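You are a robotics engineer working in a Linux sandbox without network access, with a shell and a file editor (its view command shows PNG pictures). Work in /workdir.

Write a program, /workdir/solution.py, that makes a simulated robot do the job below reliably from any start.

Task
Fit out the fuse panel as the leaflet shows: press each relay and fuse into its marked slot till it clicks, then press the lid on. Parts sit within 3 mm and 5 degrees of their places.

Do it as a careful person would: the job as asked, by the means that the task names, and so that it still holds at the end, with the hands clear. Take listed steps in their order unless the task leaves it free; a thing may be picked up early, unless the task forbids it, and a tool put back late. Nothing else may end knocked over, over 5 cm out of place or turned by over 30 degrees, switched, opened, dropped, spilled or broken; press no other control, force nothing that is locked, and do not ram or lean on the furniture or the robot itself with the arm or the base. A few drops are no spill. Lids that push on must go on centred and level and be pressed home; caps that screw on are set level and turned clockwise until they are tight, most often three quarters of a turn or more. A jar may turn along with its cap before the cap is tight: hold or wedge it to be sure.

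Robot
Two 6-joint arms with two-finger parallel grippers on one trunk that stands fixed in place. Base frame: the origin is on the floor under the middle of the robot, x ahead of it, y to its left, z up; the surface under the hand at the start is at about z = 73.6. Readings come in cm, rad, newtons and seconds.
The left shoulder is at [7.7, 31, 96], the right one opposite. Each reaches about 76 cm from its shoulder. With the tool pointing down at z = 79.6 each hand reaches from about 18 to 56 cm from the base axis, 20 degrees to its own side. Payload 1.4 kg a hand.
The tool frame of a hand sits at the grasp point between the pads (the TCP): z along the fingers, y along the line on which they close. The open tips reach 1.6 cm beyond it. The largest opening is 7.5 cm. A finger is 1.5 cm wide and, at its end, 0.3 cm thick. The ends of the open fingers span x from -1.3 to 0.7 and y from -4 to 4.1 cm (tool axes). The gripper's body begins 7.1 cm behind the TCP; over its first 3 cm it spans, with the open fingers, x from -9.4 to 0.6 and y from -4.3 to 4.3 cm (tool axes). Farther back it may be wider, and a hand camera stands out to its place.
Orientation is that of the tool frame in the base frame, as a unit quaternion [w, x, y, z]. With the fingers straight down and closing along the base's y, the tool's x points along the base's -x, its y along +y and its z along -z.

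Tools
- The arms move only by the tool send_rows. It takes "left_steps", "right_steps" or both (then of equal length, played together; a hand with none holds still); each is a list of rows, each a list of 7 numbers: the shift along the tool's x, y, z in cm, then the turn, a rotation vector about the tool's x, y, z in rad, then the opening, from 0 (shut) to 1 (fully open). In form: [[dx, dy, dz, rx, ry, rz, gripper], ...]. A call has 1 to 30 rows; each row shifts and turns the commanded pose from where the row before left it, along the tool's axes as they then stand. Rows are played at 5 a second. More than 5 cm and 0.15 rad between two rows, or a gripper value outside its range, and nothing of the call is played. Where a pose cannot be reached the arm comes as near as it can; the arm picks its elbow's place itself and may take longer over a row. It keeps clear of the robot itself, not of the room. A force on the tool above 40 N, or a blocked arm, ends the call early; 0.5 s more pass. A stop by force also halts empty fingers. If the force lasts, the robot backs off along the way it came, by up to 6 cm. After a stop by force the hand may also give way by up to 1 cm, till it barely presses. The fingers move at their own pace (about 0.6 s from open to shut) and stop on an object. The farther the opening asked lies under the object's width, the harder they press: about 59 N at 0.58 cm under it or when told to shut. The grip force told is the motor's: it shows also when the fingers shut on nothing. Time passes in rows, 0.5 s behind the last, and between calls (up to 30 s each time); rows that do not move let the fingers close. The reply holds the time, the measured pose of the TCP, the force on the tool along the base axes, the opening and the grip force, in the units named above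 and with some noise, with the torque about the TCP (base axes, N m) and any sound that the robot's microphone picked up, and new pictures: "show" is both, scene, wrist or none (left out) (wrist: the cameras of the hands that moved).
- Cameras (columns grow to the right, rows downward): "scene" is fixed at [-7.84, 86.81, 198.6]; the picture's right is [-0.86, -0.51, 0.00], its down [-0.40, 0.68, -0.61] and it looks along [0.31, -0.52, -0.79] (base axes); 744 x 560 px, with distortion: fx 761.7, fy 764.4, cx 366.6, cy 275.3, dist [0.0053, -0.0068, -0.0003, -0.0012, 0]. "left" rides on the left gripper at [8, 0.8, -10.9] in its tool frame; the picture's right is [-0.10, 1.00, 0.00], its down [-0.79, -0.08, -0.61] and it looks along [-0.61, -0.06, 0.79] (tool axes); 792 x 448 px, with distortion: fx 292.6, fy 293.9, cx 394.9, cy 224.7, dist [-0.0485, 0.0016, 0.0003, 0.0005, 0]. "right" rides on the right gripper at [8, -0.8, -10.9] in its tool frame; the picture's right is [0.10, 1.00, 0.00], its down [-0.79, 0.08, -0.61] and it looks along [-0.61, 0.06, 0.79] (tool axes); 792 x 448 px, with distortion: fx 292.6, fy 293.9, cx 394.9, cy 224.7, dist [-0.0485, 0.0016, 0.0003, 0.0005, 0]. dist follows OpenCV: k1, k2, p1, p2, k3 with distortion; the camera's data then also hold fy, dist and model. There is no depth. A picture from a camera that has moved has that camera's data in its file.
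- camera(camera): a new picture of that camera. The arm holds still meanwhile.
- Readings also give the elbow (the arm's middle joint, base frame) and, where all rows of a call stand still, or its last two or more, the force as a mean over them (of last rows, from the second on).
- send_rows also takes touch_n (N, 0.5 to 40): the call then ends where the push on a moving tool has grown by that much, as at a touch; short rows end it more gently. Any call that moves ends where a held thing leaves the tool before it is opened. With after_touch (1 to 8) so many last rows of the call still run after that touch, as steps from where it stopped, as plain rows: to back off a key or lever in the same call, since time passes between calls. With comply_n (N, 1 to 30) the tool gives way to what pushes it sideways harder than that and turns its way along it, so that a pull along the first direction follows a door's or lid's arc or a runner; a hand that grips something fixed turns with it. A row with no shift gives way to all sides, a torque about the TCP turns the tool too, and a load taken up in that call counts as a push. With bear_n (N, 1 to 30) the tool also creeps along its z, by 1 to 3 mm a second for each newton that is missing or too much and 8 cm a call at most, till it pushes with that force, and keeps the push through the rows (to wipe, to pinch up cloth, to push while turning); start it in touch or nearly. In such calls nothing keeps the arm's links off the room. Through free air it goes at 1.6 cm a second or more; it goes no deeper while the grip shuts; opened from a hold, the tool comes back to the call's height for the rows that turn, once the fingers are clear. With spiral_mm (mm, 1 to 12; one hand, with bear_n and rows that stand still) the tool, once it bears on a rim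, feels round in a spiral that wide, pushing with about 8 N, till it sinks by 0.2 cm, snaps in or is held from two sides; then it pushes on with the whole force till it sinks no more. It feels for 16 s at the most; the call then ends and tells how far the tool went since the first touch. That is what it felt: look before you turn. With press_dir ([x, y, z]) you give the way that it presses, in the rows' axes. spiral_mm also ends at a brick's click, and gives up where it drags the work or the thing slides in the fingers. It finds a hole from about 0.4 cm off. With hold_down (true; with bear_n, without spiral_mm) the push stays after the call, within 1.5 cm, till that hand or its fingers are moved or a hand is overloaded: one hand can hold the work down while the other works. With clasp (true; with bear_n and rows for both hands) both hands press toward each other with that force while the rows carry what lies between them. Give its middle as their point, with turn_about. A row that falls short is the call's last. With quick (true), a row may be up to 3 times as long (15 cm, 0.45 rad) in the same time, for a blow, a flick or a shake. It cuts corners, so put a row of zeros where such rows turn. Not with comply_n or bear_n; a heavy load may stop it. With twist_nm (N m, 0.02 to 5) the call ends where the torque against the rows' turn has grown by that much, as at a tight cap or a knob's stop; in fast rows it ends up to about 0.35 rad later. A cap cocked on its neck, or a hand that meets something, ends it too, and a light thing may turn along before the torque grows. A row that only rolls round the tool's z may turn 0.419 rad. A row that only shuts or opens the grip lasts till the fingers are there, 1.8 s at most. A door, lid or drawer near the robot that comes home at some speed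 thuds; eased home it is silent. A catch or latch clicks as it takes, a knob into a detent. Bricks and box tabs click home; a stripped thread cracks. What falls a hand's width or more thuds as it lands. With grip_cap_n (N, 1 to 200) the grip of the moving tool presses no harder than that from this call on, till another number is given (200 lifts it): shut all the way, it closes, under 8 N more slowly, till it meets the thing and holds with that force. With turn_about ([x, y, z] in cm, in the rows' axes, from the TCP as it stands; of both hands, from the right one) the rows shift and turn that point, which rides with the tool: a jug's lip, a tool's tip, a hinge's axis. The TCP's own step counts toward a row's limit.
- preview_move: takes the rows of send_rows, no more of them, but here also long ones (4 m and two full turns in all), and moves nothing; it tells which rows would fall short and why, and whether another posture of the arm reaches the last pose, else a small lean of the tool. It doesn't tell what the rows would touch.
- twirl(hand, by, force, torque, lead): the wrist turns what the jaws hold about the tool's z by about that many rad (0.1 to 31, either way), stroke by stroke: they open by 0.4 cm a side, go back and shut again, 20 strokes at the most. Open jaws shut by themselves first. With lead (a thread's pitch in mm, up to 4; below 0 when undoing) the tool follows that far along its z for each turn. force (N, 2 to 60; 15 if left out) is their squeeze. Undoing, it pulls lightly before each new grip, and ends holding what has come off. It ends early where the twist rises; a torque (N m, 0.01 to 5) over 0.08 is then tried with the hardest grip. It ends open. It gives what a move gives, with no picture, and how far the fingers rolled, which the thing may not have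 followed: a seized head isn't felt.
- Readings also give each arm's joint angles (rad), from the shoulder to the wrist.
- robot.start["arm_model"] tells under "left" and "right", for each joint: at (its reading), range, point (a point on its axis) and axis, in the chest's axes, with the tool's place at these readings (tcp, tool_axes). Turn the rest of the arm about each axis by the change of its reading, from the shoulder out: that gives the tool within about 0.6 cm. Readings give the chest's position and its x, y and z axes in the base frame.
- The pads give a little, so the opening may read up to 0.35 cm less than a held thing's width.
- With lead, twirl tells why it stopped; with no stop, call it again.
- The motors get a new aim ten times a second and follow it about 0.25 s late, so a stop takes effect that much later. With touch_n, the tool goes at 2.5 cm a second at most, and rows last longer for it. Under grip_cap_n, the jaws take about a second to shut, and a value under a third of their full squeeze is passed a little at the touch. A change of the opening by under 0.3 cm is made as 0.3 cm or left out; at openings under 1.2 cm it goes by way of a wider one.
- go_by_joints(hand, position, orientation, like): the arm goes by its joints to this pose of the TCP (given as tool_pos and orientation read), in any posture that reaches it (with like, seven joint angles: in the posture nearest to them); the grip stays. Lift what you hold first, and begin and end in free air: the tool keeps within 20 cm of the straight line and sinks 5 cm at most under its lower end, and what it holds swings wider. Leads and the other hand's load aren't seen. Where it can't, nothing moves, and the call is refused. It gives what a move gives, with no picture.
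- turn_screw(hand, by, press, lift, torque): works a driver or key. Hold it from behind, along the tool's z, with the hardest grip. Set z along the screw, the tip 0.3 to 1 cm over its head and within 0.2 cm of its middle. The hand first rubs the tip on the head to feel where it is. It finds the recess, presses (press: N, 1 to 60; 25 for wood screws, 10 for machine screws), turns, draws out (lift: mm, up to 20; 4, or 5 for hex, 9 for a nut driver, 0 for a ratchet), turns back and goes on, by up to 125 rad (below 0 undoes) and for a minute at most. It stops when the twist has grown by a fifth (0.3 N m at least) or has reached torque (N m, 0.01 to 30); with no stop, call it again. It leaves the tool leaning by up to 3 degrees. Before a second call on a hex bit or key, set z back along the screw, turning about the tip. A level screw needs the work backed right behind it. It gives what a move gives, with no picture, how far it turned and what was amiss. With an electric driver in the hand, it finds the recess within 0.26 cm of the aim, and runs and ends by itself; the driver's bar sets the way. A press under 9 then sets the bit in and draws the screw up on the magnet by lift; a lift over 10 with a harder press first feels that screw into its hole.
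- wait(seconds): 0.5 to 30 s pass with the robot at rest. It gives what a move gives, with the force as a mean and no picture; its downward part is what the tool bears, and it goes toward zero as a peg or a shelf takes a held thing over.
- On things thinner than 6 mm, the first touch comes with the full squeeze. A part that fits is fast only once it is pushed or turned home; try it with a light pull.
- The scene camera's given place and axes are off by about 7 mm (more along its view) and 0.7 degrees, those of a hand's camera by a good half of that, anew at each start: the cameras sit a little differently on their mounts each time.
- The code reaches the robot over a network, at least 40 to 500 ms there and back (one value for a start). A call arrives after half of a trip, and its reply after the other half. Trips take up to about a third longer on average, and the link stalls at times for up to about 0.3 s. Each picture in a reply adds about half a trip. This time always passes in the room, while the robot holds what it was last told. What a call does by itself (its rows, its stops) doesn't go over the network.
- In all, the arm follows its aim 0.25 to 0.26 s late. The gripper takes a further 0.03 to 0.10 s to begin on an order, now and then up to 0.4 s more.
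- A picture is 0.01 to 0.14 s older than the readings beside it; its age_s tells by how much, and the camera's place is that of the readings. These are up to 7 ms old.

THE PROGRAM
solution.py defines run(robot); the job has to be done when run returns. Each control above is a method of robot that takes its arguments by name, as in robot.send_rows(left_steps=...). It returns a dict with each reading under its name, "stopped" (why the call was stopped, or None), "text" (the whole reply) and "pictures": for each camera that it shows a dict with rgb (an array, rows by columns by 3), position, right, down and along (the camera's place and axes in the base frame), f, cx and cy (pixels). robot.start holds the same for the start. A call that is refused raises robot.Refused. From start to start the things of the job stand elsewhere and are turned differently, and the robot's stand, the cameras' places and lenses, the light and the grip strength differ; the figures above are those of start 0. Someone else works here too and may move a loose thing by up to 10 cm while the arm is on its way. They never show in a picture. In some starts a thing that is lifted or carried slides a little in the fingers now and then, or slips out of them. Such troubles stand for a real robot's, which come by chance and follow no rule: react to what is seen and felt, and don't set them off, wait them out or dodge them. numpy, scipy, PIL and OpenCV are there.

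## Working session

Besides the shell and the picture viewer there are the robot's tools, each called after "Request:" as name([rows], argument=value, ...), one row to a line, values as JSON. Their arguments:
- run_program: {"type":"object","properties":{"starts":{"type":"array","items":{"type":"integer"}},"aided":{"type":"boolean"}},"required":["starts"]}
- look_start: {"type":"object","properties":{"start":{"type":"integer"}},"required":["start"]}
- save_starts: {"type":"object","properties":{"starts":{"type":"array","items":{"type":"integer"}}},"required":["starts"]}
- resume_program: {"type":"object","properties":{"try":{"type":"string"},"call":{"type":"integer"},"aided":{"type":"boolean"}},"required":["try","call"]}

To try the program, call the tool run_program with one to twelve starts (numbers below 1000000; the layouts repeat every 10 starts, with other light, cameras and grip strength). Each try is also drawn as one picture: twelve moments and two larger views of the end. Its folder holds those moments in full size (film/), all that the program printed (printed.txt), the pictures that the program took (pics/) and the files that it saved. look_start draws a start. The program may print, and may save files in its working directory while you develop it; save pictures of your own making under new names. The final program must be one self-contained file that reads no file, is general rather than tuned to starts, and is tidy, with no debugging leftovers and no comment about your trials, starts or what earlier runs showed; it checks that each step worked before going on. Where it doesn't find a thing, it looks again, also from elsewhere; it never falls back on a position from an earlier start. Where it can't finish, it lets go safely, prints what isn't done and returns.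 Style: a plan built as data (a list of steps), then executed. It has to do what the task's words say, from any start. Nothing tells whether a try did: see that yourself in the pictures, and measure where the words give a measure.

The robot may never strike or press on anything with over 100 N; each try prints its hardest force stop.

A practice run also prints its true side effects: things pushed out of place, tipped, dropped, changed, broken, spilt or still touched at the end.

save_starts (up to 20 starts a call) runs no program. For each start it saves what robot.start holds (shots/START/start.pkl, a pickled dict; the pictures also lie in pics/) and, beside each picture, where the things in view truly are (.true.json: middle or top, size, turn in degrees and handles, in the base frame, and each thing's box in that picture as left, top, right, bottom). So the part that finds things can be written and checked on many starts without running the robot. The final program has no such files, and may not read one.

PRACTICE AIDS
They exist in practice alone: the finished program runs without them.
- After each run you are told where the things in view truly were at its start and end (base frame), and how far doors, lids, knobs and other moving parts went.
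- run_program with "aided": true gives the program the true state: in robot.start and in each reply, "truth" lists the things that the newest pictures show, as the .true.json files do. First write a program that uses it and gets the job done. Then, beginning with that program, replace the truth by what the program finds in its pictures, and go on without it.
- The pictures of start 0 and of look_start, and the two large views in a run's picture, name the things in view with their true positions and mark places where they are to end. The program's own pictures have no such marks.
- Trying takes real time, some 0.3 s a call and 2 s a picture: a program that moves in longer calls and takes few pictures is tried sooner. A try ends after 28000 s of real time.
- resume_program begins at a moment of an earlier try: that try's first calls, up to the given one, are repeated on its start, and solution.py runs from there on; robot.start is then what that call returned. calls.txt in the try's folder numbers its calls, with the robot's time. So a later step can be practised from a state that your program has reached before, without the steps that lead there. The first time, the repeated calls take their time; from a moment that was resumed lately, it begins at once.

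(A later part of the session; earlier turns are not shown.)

View /workdir/v/m.png

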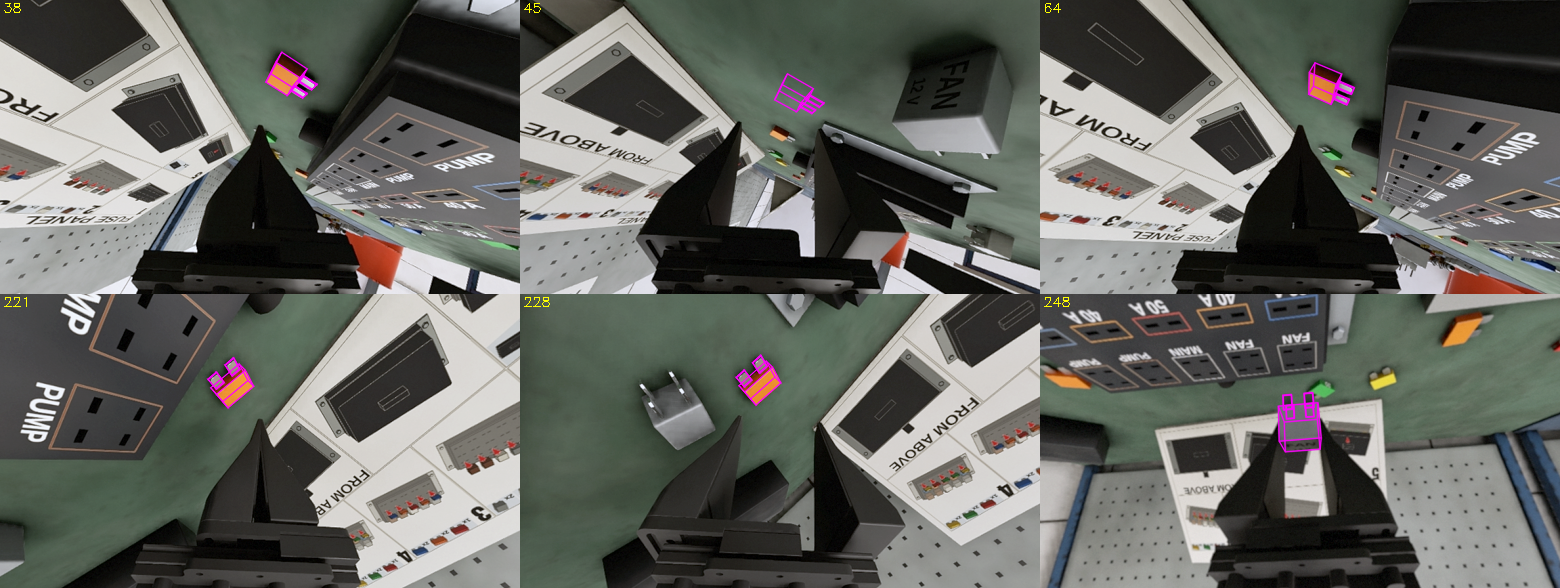

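```bash
cd /workdir && wc -l src/* && cat src/10_geometry.py src/20_things.py
```

```text
  110 src/10_geometry.py
   60 src/20_things.py
  233 src/30_arm.py
   74 src/40_views.py
  153 src/50_panel.py
  124 src/60_bench.py
  117 src/70_spotting.py
   76 src/80_moving.py
  180 src/82_looking.py
  100 src/84_finding.py
  165 src/86_planning.py
   95 src/90_handling.py
   81 src/94_fitting.py
  113 src/99_run.py
  108 src/zz_dev.py
 1789 total
"""Fits out the fuse panel: the relays, the two rows of fuses, then the lid.

Lengths are in cm, angles in rad, forces in N. A pose is a 4 x 4 matrix in the base frame.
"""
from copy import copy
from dataclasses import dataclass
from itertools import product

import cv2
import numpy as np
from scipy.optimize import least_squares
from scipy.spatial.transform import Rotation

# ---------------------------------------------------------------- geometry

UP = np.array([0.0, 0.0, 1.0])
CORNERS = np.array(list(product((-1.0, 1.0), repeat=3)))


class Setback(Exception):
    """A step did not work out; looking again and planning anew may help."""


def length(vectors):
    return np.linalg.norm(vectors, axis=-1)


def unit(vectors):
    return vectors / np.maximum(length(vectors), 1e-12)[..., None]


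def rot(vectors):
    vectors = np.array(vectors, float)
    return Rotation.from_rotvec(vectors.reshape(-1, 3)).as_matrix().reshape(*vectors.shape, 3)


def rotvec(pose):
    return Rotation.from_matrix(pose[..., :3, :3]).as_rotvec()


def frame(axes=np.eye(3), origin=(0, 0, 0)):
    pose = np.zeros((*np.broadcast_shapes(np.shape(axes)[:-2], np.shape(origin)[:-1]), 4, 4))
    pose[..., :3, :3], pose[..., :3, 3], pose[..., 3, 3] = axes, origin, 1
    return pose


def inverse(pose):
    back = np.swapaxes(pose[..., :3, :3], -1, -2)
    return frame(back, -(back @ pose[..., :3, 3:])[..., 0])


def apply(pose, points):
    points = np.asarray(points, float)
    origin = pose[..., :3, 3] if points.ndim == 1 else pose[..., None, :3, 3]
    return points @ np.swapaxes(pose[..., :3, :3], -1, -2) + origin


def shifted(pose, shift):
    return frame(pose[..., :3, :3], pose[..., :3, 3] + shift)


def raised(pose, height):
    return shifted(pose, np.multiply.outer(height, UP))


def nudge(pose, step):
    """The pose after a shift and a turn along its own axes."""
    return pose @ frame(rot(step[..., 3:]), step[..., :3])


def difference(pose, other):
    """The step that nudges the pose onto the other."""
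    between = inverse(pose) @ other
    return np.concatenate([between[..., :3, 3], rotvec(between)], axis=-1)


def heading(angle):
    return np.stack([np.cos(angle), np.sin(angle), np.zeros_like(angle)], axis=-1)


def level_pose(yaw, origin=(0, 0, 0)):
    return frame(rot(np.multiply.outer(yaw, UP)), origin)


def tool_axes(yaw, lean):
    """Fingers down, camera on the side opposite to yaw; lean swings the tips toward yaw."""
    ahead, lean = heading(yaw), np.asarray(lean)[..., None]
    z = np.sin(lean) * ahead - np.cos(lean) * UP
    y = np.broadcast_to(np.cross(UP, ahead), z.shape)
    return np.stack([np.cross(y, z), y, z], axis=-1)


def grid(*axes):
    return np.stack(np.meshgrid(*axes, indexing="ij"), axis=-1).reshape(-1, len(axes)).astype(float)


def blur(image, sigma):
    return cv2.GaussianBlur(np.asarray(image, np.float32), (0, 0), sigma)


def fill_hull(image, pixels, value):
    hull = cv2.convexHull(np.round(np.clip(pixels, -5000, 5000) * 16).astype(np.int32).reshape(-1, 2))
    cv2.fillConvexPoly(image, hull, value, shift=4)
    return image


def sample(image, pixels):
    flat = np.asarray(pixels, np.float32).reshape(-1, pixels.shape[-2], 2)
    values = cv2.remap(image, flat, None, cv2.INTER_LINEAR)
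    return values.reshape(*pixels.shape[:-1], *image.shape[2:])
# ---------------------------------------------------------------- the things of the job


class Shape:
    """A thing made of boxes (centre, half size). The first is its body; z is up once it is fitted.

    Its rests are the poses in which it can lie on a level top, given as quarter turns about x, y and z.
    """

    def __init__(self, *boxes, rests=((0, 0, 0),)):
        self.boxes = np.array(boxes, float)
        self.half = self.boxes[0, 1]
        self.corners = self.boxes[:, :1] + CORNERS * self.boxes[:, 1:]
        self.points = np.vstack([centre + grid(*(np.linspace(-h, h, 2 + int(h / 1.5)) for h in half))
                                 for centre, half in self.boxes])
        turned = frame(Rotation.from_euler("XYZ", np.array(rests) * np.pi / 2).as_matrix())
        self.rests = raised(turned, -apply(turned, self.points)[..., 2].min(axis=-1))


@dataclass(eq=False)
class Thing:
    kind: str
    shape: Shape
    pose: np.ndarray
    fitted: bool = False
    lost: bool = False

    @property
    def place(self):
        return self.pose[:3, 3]

    @property
    def rest(self):
        return np.argmax(self.shape.rests[:, 2, :3] @ self.pose[2, :3])


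PITCH = 4.4
PANEL_HALF = np.array([6.6, 11.0])
PANEL_HEIGHT = 4.0
SEAT_DEPTH = 1.2
PANEL = Shape(((0, 0, -2), (6.6, 11, 2)), ((0, 0, -3.5), (6.6, 13.2, 0.5)), ((7.6, 0, -2.3), (1, 1.3, 1.3)))
FUSE = Shape(((0, 0, 0), (0.45, 1.45, 1.05)), *(((0, y, -1.65), (0.04, 0.4, 0.6)) for y in (-0.8, 0.8)),
             rests=[(0, -1, 0)])
RELAY = Shape(((0, 0, 0), (1.4, 1.4, 1.3)), *(((x, y, -1.9), (0.04, 0.32, 0.6)) for x, y in grid([-0.8, 0.8], [-0.8, 0.8])),
              rests=[(0, -1, 1), (0, -1, 0), (0, 2, 0), (0, 0, 0)])
LID = Shape(((0, 0, 0), (7, 11.4, 2.5)), ((0, 0, 3.5), (0.6, 3, 1)))
STANDS = Shape(((0, 0, 0), (5, 10.5, 0.9))), Shape(((0, 0, 0), (2.6, 10, 0.9)))
COLOURS = {
    "FAN": (150, 150, 150), "MAIN": (225, 225, 220), "PUMP": (150, 90, 55),
    "20 A": (235, 215, 50), "30 A": (65, 185, 75), "40 A": (240, 140, 45),
    "50 A": (205, 50, 40), "60 A": (50, 110, 205),
}
LEAFLET = [["FAN", "FAN", "MAIN", "PUMP", "PUMP"],
           ["60 A", "40 A", "50 A", "40 A", "60 A"],
           ["20 A", "30 A", "30 A", "50 A", "20 A"]]


def slot_centre(row, column):
    """Panel axes: x to the relay row, y to the left, z up from its top."""
    return np.array([(1 - row) * PITCH, (2 - column) * PITCH, 0.0])
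```

```bash
cd /workdir && cat src/30_arm.py src/40_views.py
```

```text
# ---------------------------------------------------------------- the arms

FULL_OPENING = 7.5
JOINT_GAINS = np.array([80.0, 80, 80, 10, 10, 10])
JOINT_SLACK = np.array([3, 8, 6, 6, 4, 6]) * 1e-3
# An arm's errors, in sixes: joint offsets, camera mount, joint flex, joint play, shoulder mount.
USUAL_ERRORS = np.array([*[0] * 12, 0, 0.7, 0.7, 4, 3, 3, 2.2, 0, 0, 2.2, 2.2, 1, 0, 0, 0, 0, -17, 0]) * 1e-3
ERROR_SPREAD = np.append(np.repeat([0.035, 0.4, 0.006, 0.001, 0.002, 0.001], [6, 3, 3, 3, 3, 6]),
                         [0.1, 0.2, 0.1, 0.004, 0.008, 0.001])


class Kinematics:
    """Joints: swing, shoulder, elbow, pitch, bend, roll."""

    def __init__(self, model, chest):
        self.used = [i for i, axis in enumerate(model["axis"]) if length(axis) > 0.5]
        points = apply(chest, np.array(model["point"])[self.used])
        axes = unit(np.array(model["axis"])[self.used] @ chest[:3, :3].T)
        self.home = chest @ frame(rot(rotvec(np.transpose(model["tool_axes"]))), model["tcp"])
        self.base = np.append(points[0, :2], points[1, 2])
        wrist = points[5] + axes[5] * ((points[4] - points[5]) @ axes[5])
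        self.root = frame(origin=self.base)
        self.links = length(np.diff([self.base, *points[1:4], wrist], axis=0))
        self.wrist = apply(inverse(self.home), wrist)
        self.rest = self.solve(self.home)
        self.signs = np.sign((self.chain(self.rest)[2] * axes).sum(axis=1))
        self.at = np.array(model["at"])
        self.low, self.high = np.sort([self.from_readings(end) for end in np.transpose(model["range"])], axis=0)
        self.low[2] = 0.15

    def from_readings(self, readings):
        return self.rest + (readings - self.at)[self.used] * self.signs

    def solve(self, pose):
        offset, upper, fore, neck = self.links
        pose = inverse(self.root) @ pose
        wrist = apply(pose, self.wrist)
        swing = np.arctan2(wrist[..., 1], wrist[..., 0])
        c, s = np.cos(swing)[..., None], np.sin(swing)[..., None]
        out, side = c * pose[..., 0, :3] + s * pose[..., 1, :3], c * pose[..., 1, :3] - s * pose[..., 0, :3]
        pitch = np.arctan2(out[..., 2], pose[..., 2, 2]) % (2 * np.pi)
        ahead = length(wrist[..., :2]) - offset - neck * np.sin(pitch)
        above = wrist[..., 2] - neck * np.cos(pitch)
        span = np.hypot(ahead, above)
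        elbow = np.arccos(np.clip((span ** 2 - upper ** 2 - fore ** 2) / (2 * upper * fore), -1, 1))
        shoulder = np.arctan2(ahead, above) - np.arctan2(fore * np.sin(elbow), upper + fore * np.cos(elbow))
        bend, roll = np.arcsin(np.clip(side[..., 2], -1, 1)), np.arctan2(side[..., 0], side[..., 1])
        return np.stack([swing, shoulder, elbow, pitch - shoulder - elbow, bend, roll], -1)

    def chain(self, joints):
        """The tool pose, and a point on each joint's axis with that axis."""
        up, base = self.root[:3, 2], self.root[:3, 3]
        out, side = (heading(joints[..., 0] + turn) @ self.root[:3, :3].T for turn in (0, np.pi / 2))
        points = [base + 0 * out, base + self.links[0] * out]
        for link in (1, 2, 3):
            pitch = joints[..., 1:link + 1].sum(axis=-1, keepdims=True)
            along = np.sin(pitch) * out + np.cos(pitch) * up
            points.append(points[-1] + self.links[link] * along)
        bend, roll = joints[..., 4:5], joints[..., 5:6]
        x = np.cross(side, along)
        y, z = np.cos(bend) * side - np.sin(bend) * along, np.cos(bend) * along + np.sin(bend) * side
        axes = np.stack([np.cos(roll) * x + np.sin(roll) * y, np.cos(roll) * y - np.sin(roll) * x, z], -1)
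        return (frame(axes, points[-1] - axes @ self.wrist), np.stack(points + points[-1:], -2),
                np.stack([up + 0 * out, side, side, side, -x, z], -2))

    def forward(self, joints):
        return self.chain(joints)[0]

    def margin(self, joints):
        stretch = 0.6 * (joints[..., 2] ** 2 - self.low[2] ** 2)
        return np.minimum(np.minimum(joints - self.low, self.high - joints).min(axis=-1), stretch)

    def within(self, joints, margin):
        return np.clip(joints, self.low + margin, self.high - margin)

    def jacobian(self, joints, point=(0, 0, 0)):
        tool, points, axes = self.chain(joints)
        return np.cross(axes, apply(tool, point) - points).T

    def gravity(self, joints):
        """The rough torque of the arm's weight about each joint."""
        tool, points, axes = self.chain(joints)
        middles = (points[..., 1:, :] + points[..., :-1, :]) / 2
        centres = np.concatenate([middles, apply(tool, [[-4.6, 0, -9]])], axis=-2)
        weights = np.triu(np.ones(6)) * [0, 0.118, 0.098, 0.044, 0.039, 0.059]
        levers = weights @ centres - weights.sum(axis=1)[:, None] * points
        return (np.cross(UP, levers) * axes).sum(axis=-1)


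def finger_outline(opening, side):
    inner = np.array([[0.7, 0, 1.6], [-0.8, 0, 1.6], [0.6, 0, -6.5], [-9.4, 0, -5.3]])
    outer = inner + np.outer([0.3, 0.3, 2.6, 0.6], [0, 1, 0])
    return (np.vstack([inner, outer]) + [0, opening / 2, 0]) * [1, side, 1]


def hand_balls(opening):
    """Balls (x, y, z, radius) that fill the hand; those far from the tips include some room to spare."""
    finger = np.array([[0.45, 0.1, 1.35, 0.2], [-0.55, 0.1, 1.35, 0.2], [0.4, 0.25, 0, 0.3], [-2, 0.2, 0, 0.25],
                       [0.2, 0.5, -1.8, 0.55], [-2, 0.5, -1.8, 0.5], [-4.3, 0.3, -1.8, 0.3],
                       [-0.1, 1, -4, 1], [-3.4, 0.7, -4, 0.8], [-6.7, 0.3, -3.7, 0.3],
                       [-0.4, 1.6, -6.4, 1.6], [-9, 0.3, -5.6, 0.3]])
    finger[:, 1] += opening / 2
    body = [[x, y, -8.5, 1.9] for x in (-7.6, -4.4, -1.2) for y in (-3, 0, 3)]
    return np.vstack([finger, finger * [1, -1, 1, 1], body,
                      [[-4.4, 0, -12.5, 3.6], [4, 0, -11.5, 1.5], [8.6, 0, -11.7, 2.3]]])


class Arm:
    """Moves one arm by its joints, and knows how its readings differ from the truth."""

    def __init__(self, robot, name, chest):
        start = robot.start
        self.robot, self.name = robot, name
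        self.nominal = Kinematics(start["arm_model"][name], chest)
        self.nominal_mount = inverse(self.nominal.home) @ camera_pose(start["pictures"][name])
        self.adopt(USUAL_ERRORS)
        self.joints = self.command = self.nominal.rest
        self.trail = np.zeros(6)
        self.take(start)
        self.opening = min(self.width, FULL_OPENING)
        self.load, self.hold = None, None

    def adopt(self, errors):
        self.errors = errors
        self.mount = nudge(self.nominal_mount, errors[6:12])
        self.kin = copy(self.nominal)
        self.kin.root = nudge(self.nominal.root, errors[24:])
        self.kin.low, self.kin.high = self.nominal.low + errors[:6], self.nominal.high + errors[:6]
        self.kin.low[2] = max(self.kin.low[2], self.nominal.low[2])

    def take(self, reply):
        joints = self.nominal.from_readings(reply[f"{self.name}_joint angles"])
        miss = reply[f"{self.name}_tool_pos"] - self.nominal.forward(joints)[:3, 3]
        joints = joints + np.linalg.pinv(self.nominal.jacobian(joints)) @ miss
        self.trail = np.clip(self.trail + (joints - self.joints) / 0.0022, -1, 1)
        self.joints, self.reply = joints, reply
        self.width = reply[f"{self.name}_width"]

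    def misreading(self, joints, trail, errors):
        """What offsets, flex and play add to the joints' readings."""
        weight = self.nominal.gravity(joints + errors[:6])
        pulled = np.tanh(weight / 0.1)
        return errors[:6] + errors[12:18] * weight + errors[18:24] * (pulled - (1 - np.abs(pulled)) * trail)

    def camera(self, joints, trail, errors):
        footing = nudge(self.nominal.root, errors[24:]) @ inverse(self.nominal.root)
        tool = footing @ self.nominal.forward(joints + self.misreading(joints, trail, errors))
        return tool @ nudge(self.nominal_mount, errors[6:12])

    @property
    def posture(self):
        return self.joints + self.misreading(self.joints, self.trail, self.errors)

    @property
    def pose(self):
        return self.kin.forward(self.posture)

    def reading_at(self, posture):
        return posture - self.misreading(posture - self.errors[:6], self.trail, self.errors)

    def balls(self, postures, opening):
        """The centres and radii of balls that fill the hand and the arm."""
        tool, points, axes = self.kin.chain(postures)
        hand = hand_balls(opening)
        shares = np.array([[0.5, 0.5, 0, 0], [0.25, 0.75, 0, 0], [0, 1, 0, 0], [0, 0.7, 0.3, 0],
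                           [0, 0.35, 0.65, 0], [0, 0, 1, 0], [0, 0, 0, 1]])
        motor = points[..., 4:5, :] + 5.5 * axes[..., 4:5, :]
        centres = np.concatenate([apply(tool, hand[:, :3]), motor, shares @ points[..., 1:5, :]], axis=-2)
        return centres, np.append(hand[:, 3], [3.8, 4, 4, 5, 5, 4.5, 4.5, 4])

    def play(self, commands, **options):
        """Sends joint commands as rows; gives what was heard."""
        heard = ""
        for first in range(0, len(commands), 30):
            batch = self.nominal.within(commands[first:first + 30], 0.01)
            poses = self.nominal.forward(np.array([self.command, *batch]))
            rows = [[*step.round(6).tolist(), self.opening / FULL_OPENING] for step in difference(poses[:-1], poses[1:])]
            last = first + 30 >= len(commands)
            self.take(self.robot.send_rows(**{f"{self.name}_steps": rows}, **(options if last else {})))
            self.command = batch[-1]
            text = self.reply["text"]
            if self.reply["stopped"] or "out of reach" in text:
                self.command = self.joints
                raise Setback(f"the {self.name} arm stopped: {self.reply['stopped'] or 'out of reach'}")
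            heard += "".join(line for line in text.splitlines() if line.startswith("heard"))
        return heard

    def follow(self, commands, speed=1.0, still=0, **options):
        """Runs through the commands, easing in and out."""
        corners = np.array([self.command, *commands])
        way = np.vstack([np.linspace(a, b, 8, endpoint=False) for a, b in zip(corners, corners[1:])] + [corners[-1]])
        poses = self.nominal.forward(way)
        steps = difference(poses[:-1], poses[1:])
        rows = np.max([length(steps[:, :3]) / 3.8, length(steps[:, 3:]) / 0.135,
                       np.abs(np.diff(way, axis=0)).max(axis=1) / 0.16], axis=0) / speed
        done = np.append(0, np.cumsum(rows + 1e-9))
        count = int(np.ceil(done[-1] + min(2.6, 3.2 * np.sqrt(done[-1]))))
        pace = np.minimum(np.minimum(np.arange(count) + 1, np.arange(count)[::-1] + 0.3), 3)
        marks = np.cumsum(pace) / pace.sum() * done[-1]
        timed = np.transpose([np.interp(marks, done, joint) for joint in way.T])
        return self.play([*timed, *[corners[-1]] * still], **options)

    def aim(self, pose):
        return self.reading_at(self.kin.solve(pose))

    def slide(self, pose, speed=0.5, **options):
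        """Goes straight to a near pose, leading each joint by its slack."""
        here = self.pose
        commands = self.aim(nudge(here, np.outer(np.linspace(0.25, 1, 4), difference(here, pose))))
        way = np.clip((commands[-1] - self.joints) / 0.002, -1, 1)
        resting = np.clip(self.command - self.joints, -0.6 * JOINT_SLACK, 0.6 * JOINT_SLACK)
        return self.follow(commands + JOINT_SLACK * way + (1 - np.abs(way)) * resting, speed, **options)

    def pushing(self, pose, force, point=(0, 0, 1.6)):
        """The command under which the soft joints, at that pose, push with that force at a point of the tool."""
        posture = self.kin.solve(pose)
        return self.reading_at(posture) + self.kin.jacobian(posture, point).T @ force / 100 / JOINT_GAINS

    def ramp(self, *legs, **options):
        """Goes evenly through (command, rows) legs."""
        commands = [self.command]
        for command, rows in legs:
            commands += list(np.linspace(commands[-1], command, rows + 1)[1:])
        return self.play(commands[1:], **options)

    def set_opening(self, opening, **options):
        self.opening = float(min(opening, FULL_OPENING))
        return self.play([self.command], **options)

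    def look(self):
        if self.name not in self.reply["pictures"]:
            self.play([self.command], show="wrist")
        return View(self.reply["pictures"][self.name], self)
# ---------------------------------------------------------------- pictures


def camera_pose(picture):
    axes = np.column_stack([picture["right"], picture["down"], picture["along"]])
    return frame(rot(rotvec(axes)), picture["position"])


def hues(rgb):
    """How green and how warm colours are, whatever their brightness."""
    red, green, blue = np.moveaxis(np.asarray(rgb, np.float32), -1, 0)
    bright = np.maximum(np.maximum(red, green), blue) + 8
    return (green - (red + blue) / 2) / bright, (red - blue) / bright


def benchness(rgb):
    green, warm = hues(blur(rgb, 0.8))
    return np.clip(np.minimum(np.minimum(green - 0.06, 0.44 - green), 0.26 - np.abs(warm)) / 0.05, 0, 1)


class View:
    """A hand camera's picture, freed of lens distortion and colour cast, with the gripper masked out."""

    def __init__(self, picture, arm):
        raw = np.ascontiguousarray(picture["rgb"], np.uint8)
        self.size = raw.shape[1::-1]
        self.lens = np.array([[picture["f"], 0, picture["cx"]],
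                              [0, picture.get("fy", picture["f"]), picture["cy"]], [0, 0, 1]], float)
        distortion = np.array(picture.get("dist", np.zeros(5)), float)
        maps = cv2.initUndistortRectifyMap(self.lens, distortion, None, self.lens, self.size, cv2.CV_32FC1)
        self.rgb = self.balanced(cv2.remap(raw, *maps, cv2.INTER_CUBIC, borderMode=cv2.BORDER_REPLICATE))
        coarse = self.rgb[::4, ::4]
        self.brightness = np.median(np.append(coarse[benchness(coarse) > 0.9, 1], 85))
        self.arm, self.trail, self.width = arm, arm.trail, arm.width
        self.joints = arm.nominal.solve(camera_pose(picture) @ inverse(arm.nominal_mount))
        self.sighting = None
        self.correct()

    def correct(self):
        """Takes over what is known by now of the arm's errors."""
        self.pose = self.arm.camera(self.joints, self.trail, self.arm.errors)
        self.tool = self.pose @ inverse(self.arm.mount)
        rail = max(4.6, self.width / 2 + 2.6)
        body = np.vstack([grid([-9.4, 0.6], [-5, 5], [-10, -7]), grid([0.6], [-rail, rail], [-6.4, -7])])
        self.clear = np.ones(self.size[::-1], np.uint8)
        for piece in finger_outline(self.width, -1), finger_outline(self.width, 1), body:
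            fill_hull(self.clear, self.project(apply(self.tool, (piece[:, None] + 0.12 * CORNERS).reshape(-1, 3))), 0)

    @staticmethod
    def balanced(rgb):
        """The bench is neither warm nor cool, and grey things are not green."""
        small = cv2.resize(rgb, None, fx=0.25, fy=0.25, interpolation=cv2.INTER_AREA).astype(float)
        green, warm = hues(small)
        bench = (green > 0.11) & (np.abs(warm) < 0.3)
        cast = np.median(np.log((small[bench, 0] + 1) / (small[bench, 2] + 1))) if bench.sum() > 100 else 0
        gains = np.exp([-cast / 2, 0, cast / 2])
        green, warm = hues(small * gains)
        grey = (np.abs(green) < 0.08) & (np.abs(warm) < 0.15) & (small[..., 1] > 25)
        gains[1] -= np.percentile(green[grey], 40) if grey.sum() > 100 else 0
        return cv2.transform(rgb, np.diag(gains))

    def pixels(self, local):
        point = np.asarray(local) @ self.lens.T
        return point[..., :2] / np.maximum(point[..., 2:], 0.5)

    def project(self, points):
        return self.pixels(apply(inverse(self.pose), points))

    def from_above(self, image, to_world, size):
        """The image as it falls on a plane; to_world takes the plane's pixels to points."""
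        warp = self.lens @ inverse(self.pose)[:3] @ to_world
        flat = cv2.warpPerspective(image, warp, size, flags=cv2.INTER_LINEAR | cv2.WARP_INVERSE_MAP)
        flat[np.add.outer(warp[2, 1] * np.arange(size[1]), warp[2, 0] * np.arange(size[0])) + warp[2, 2] < 1] = 0
        return flat
```

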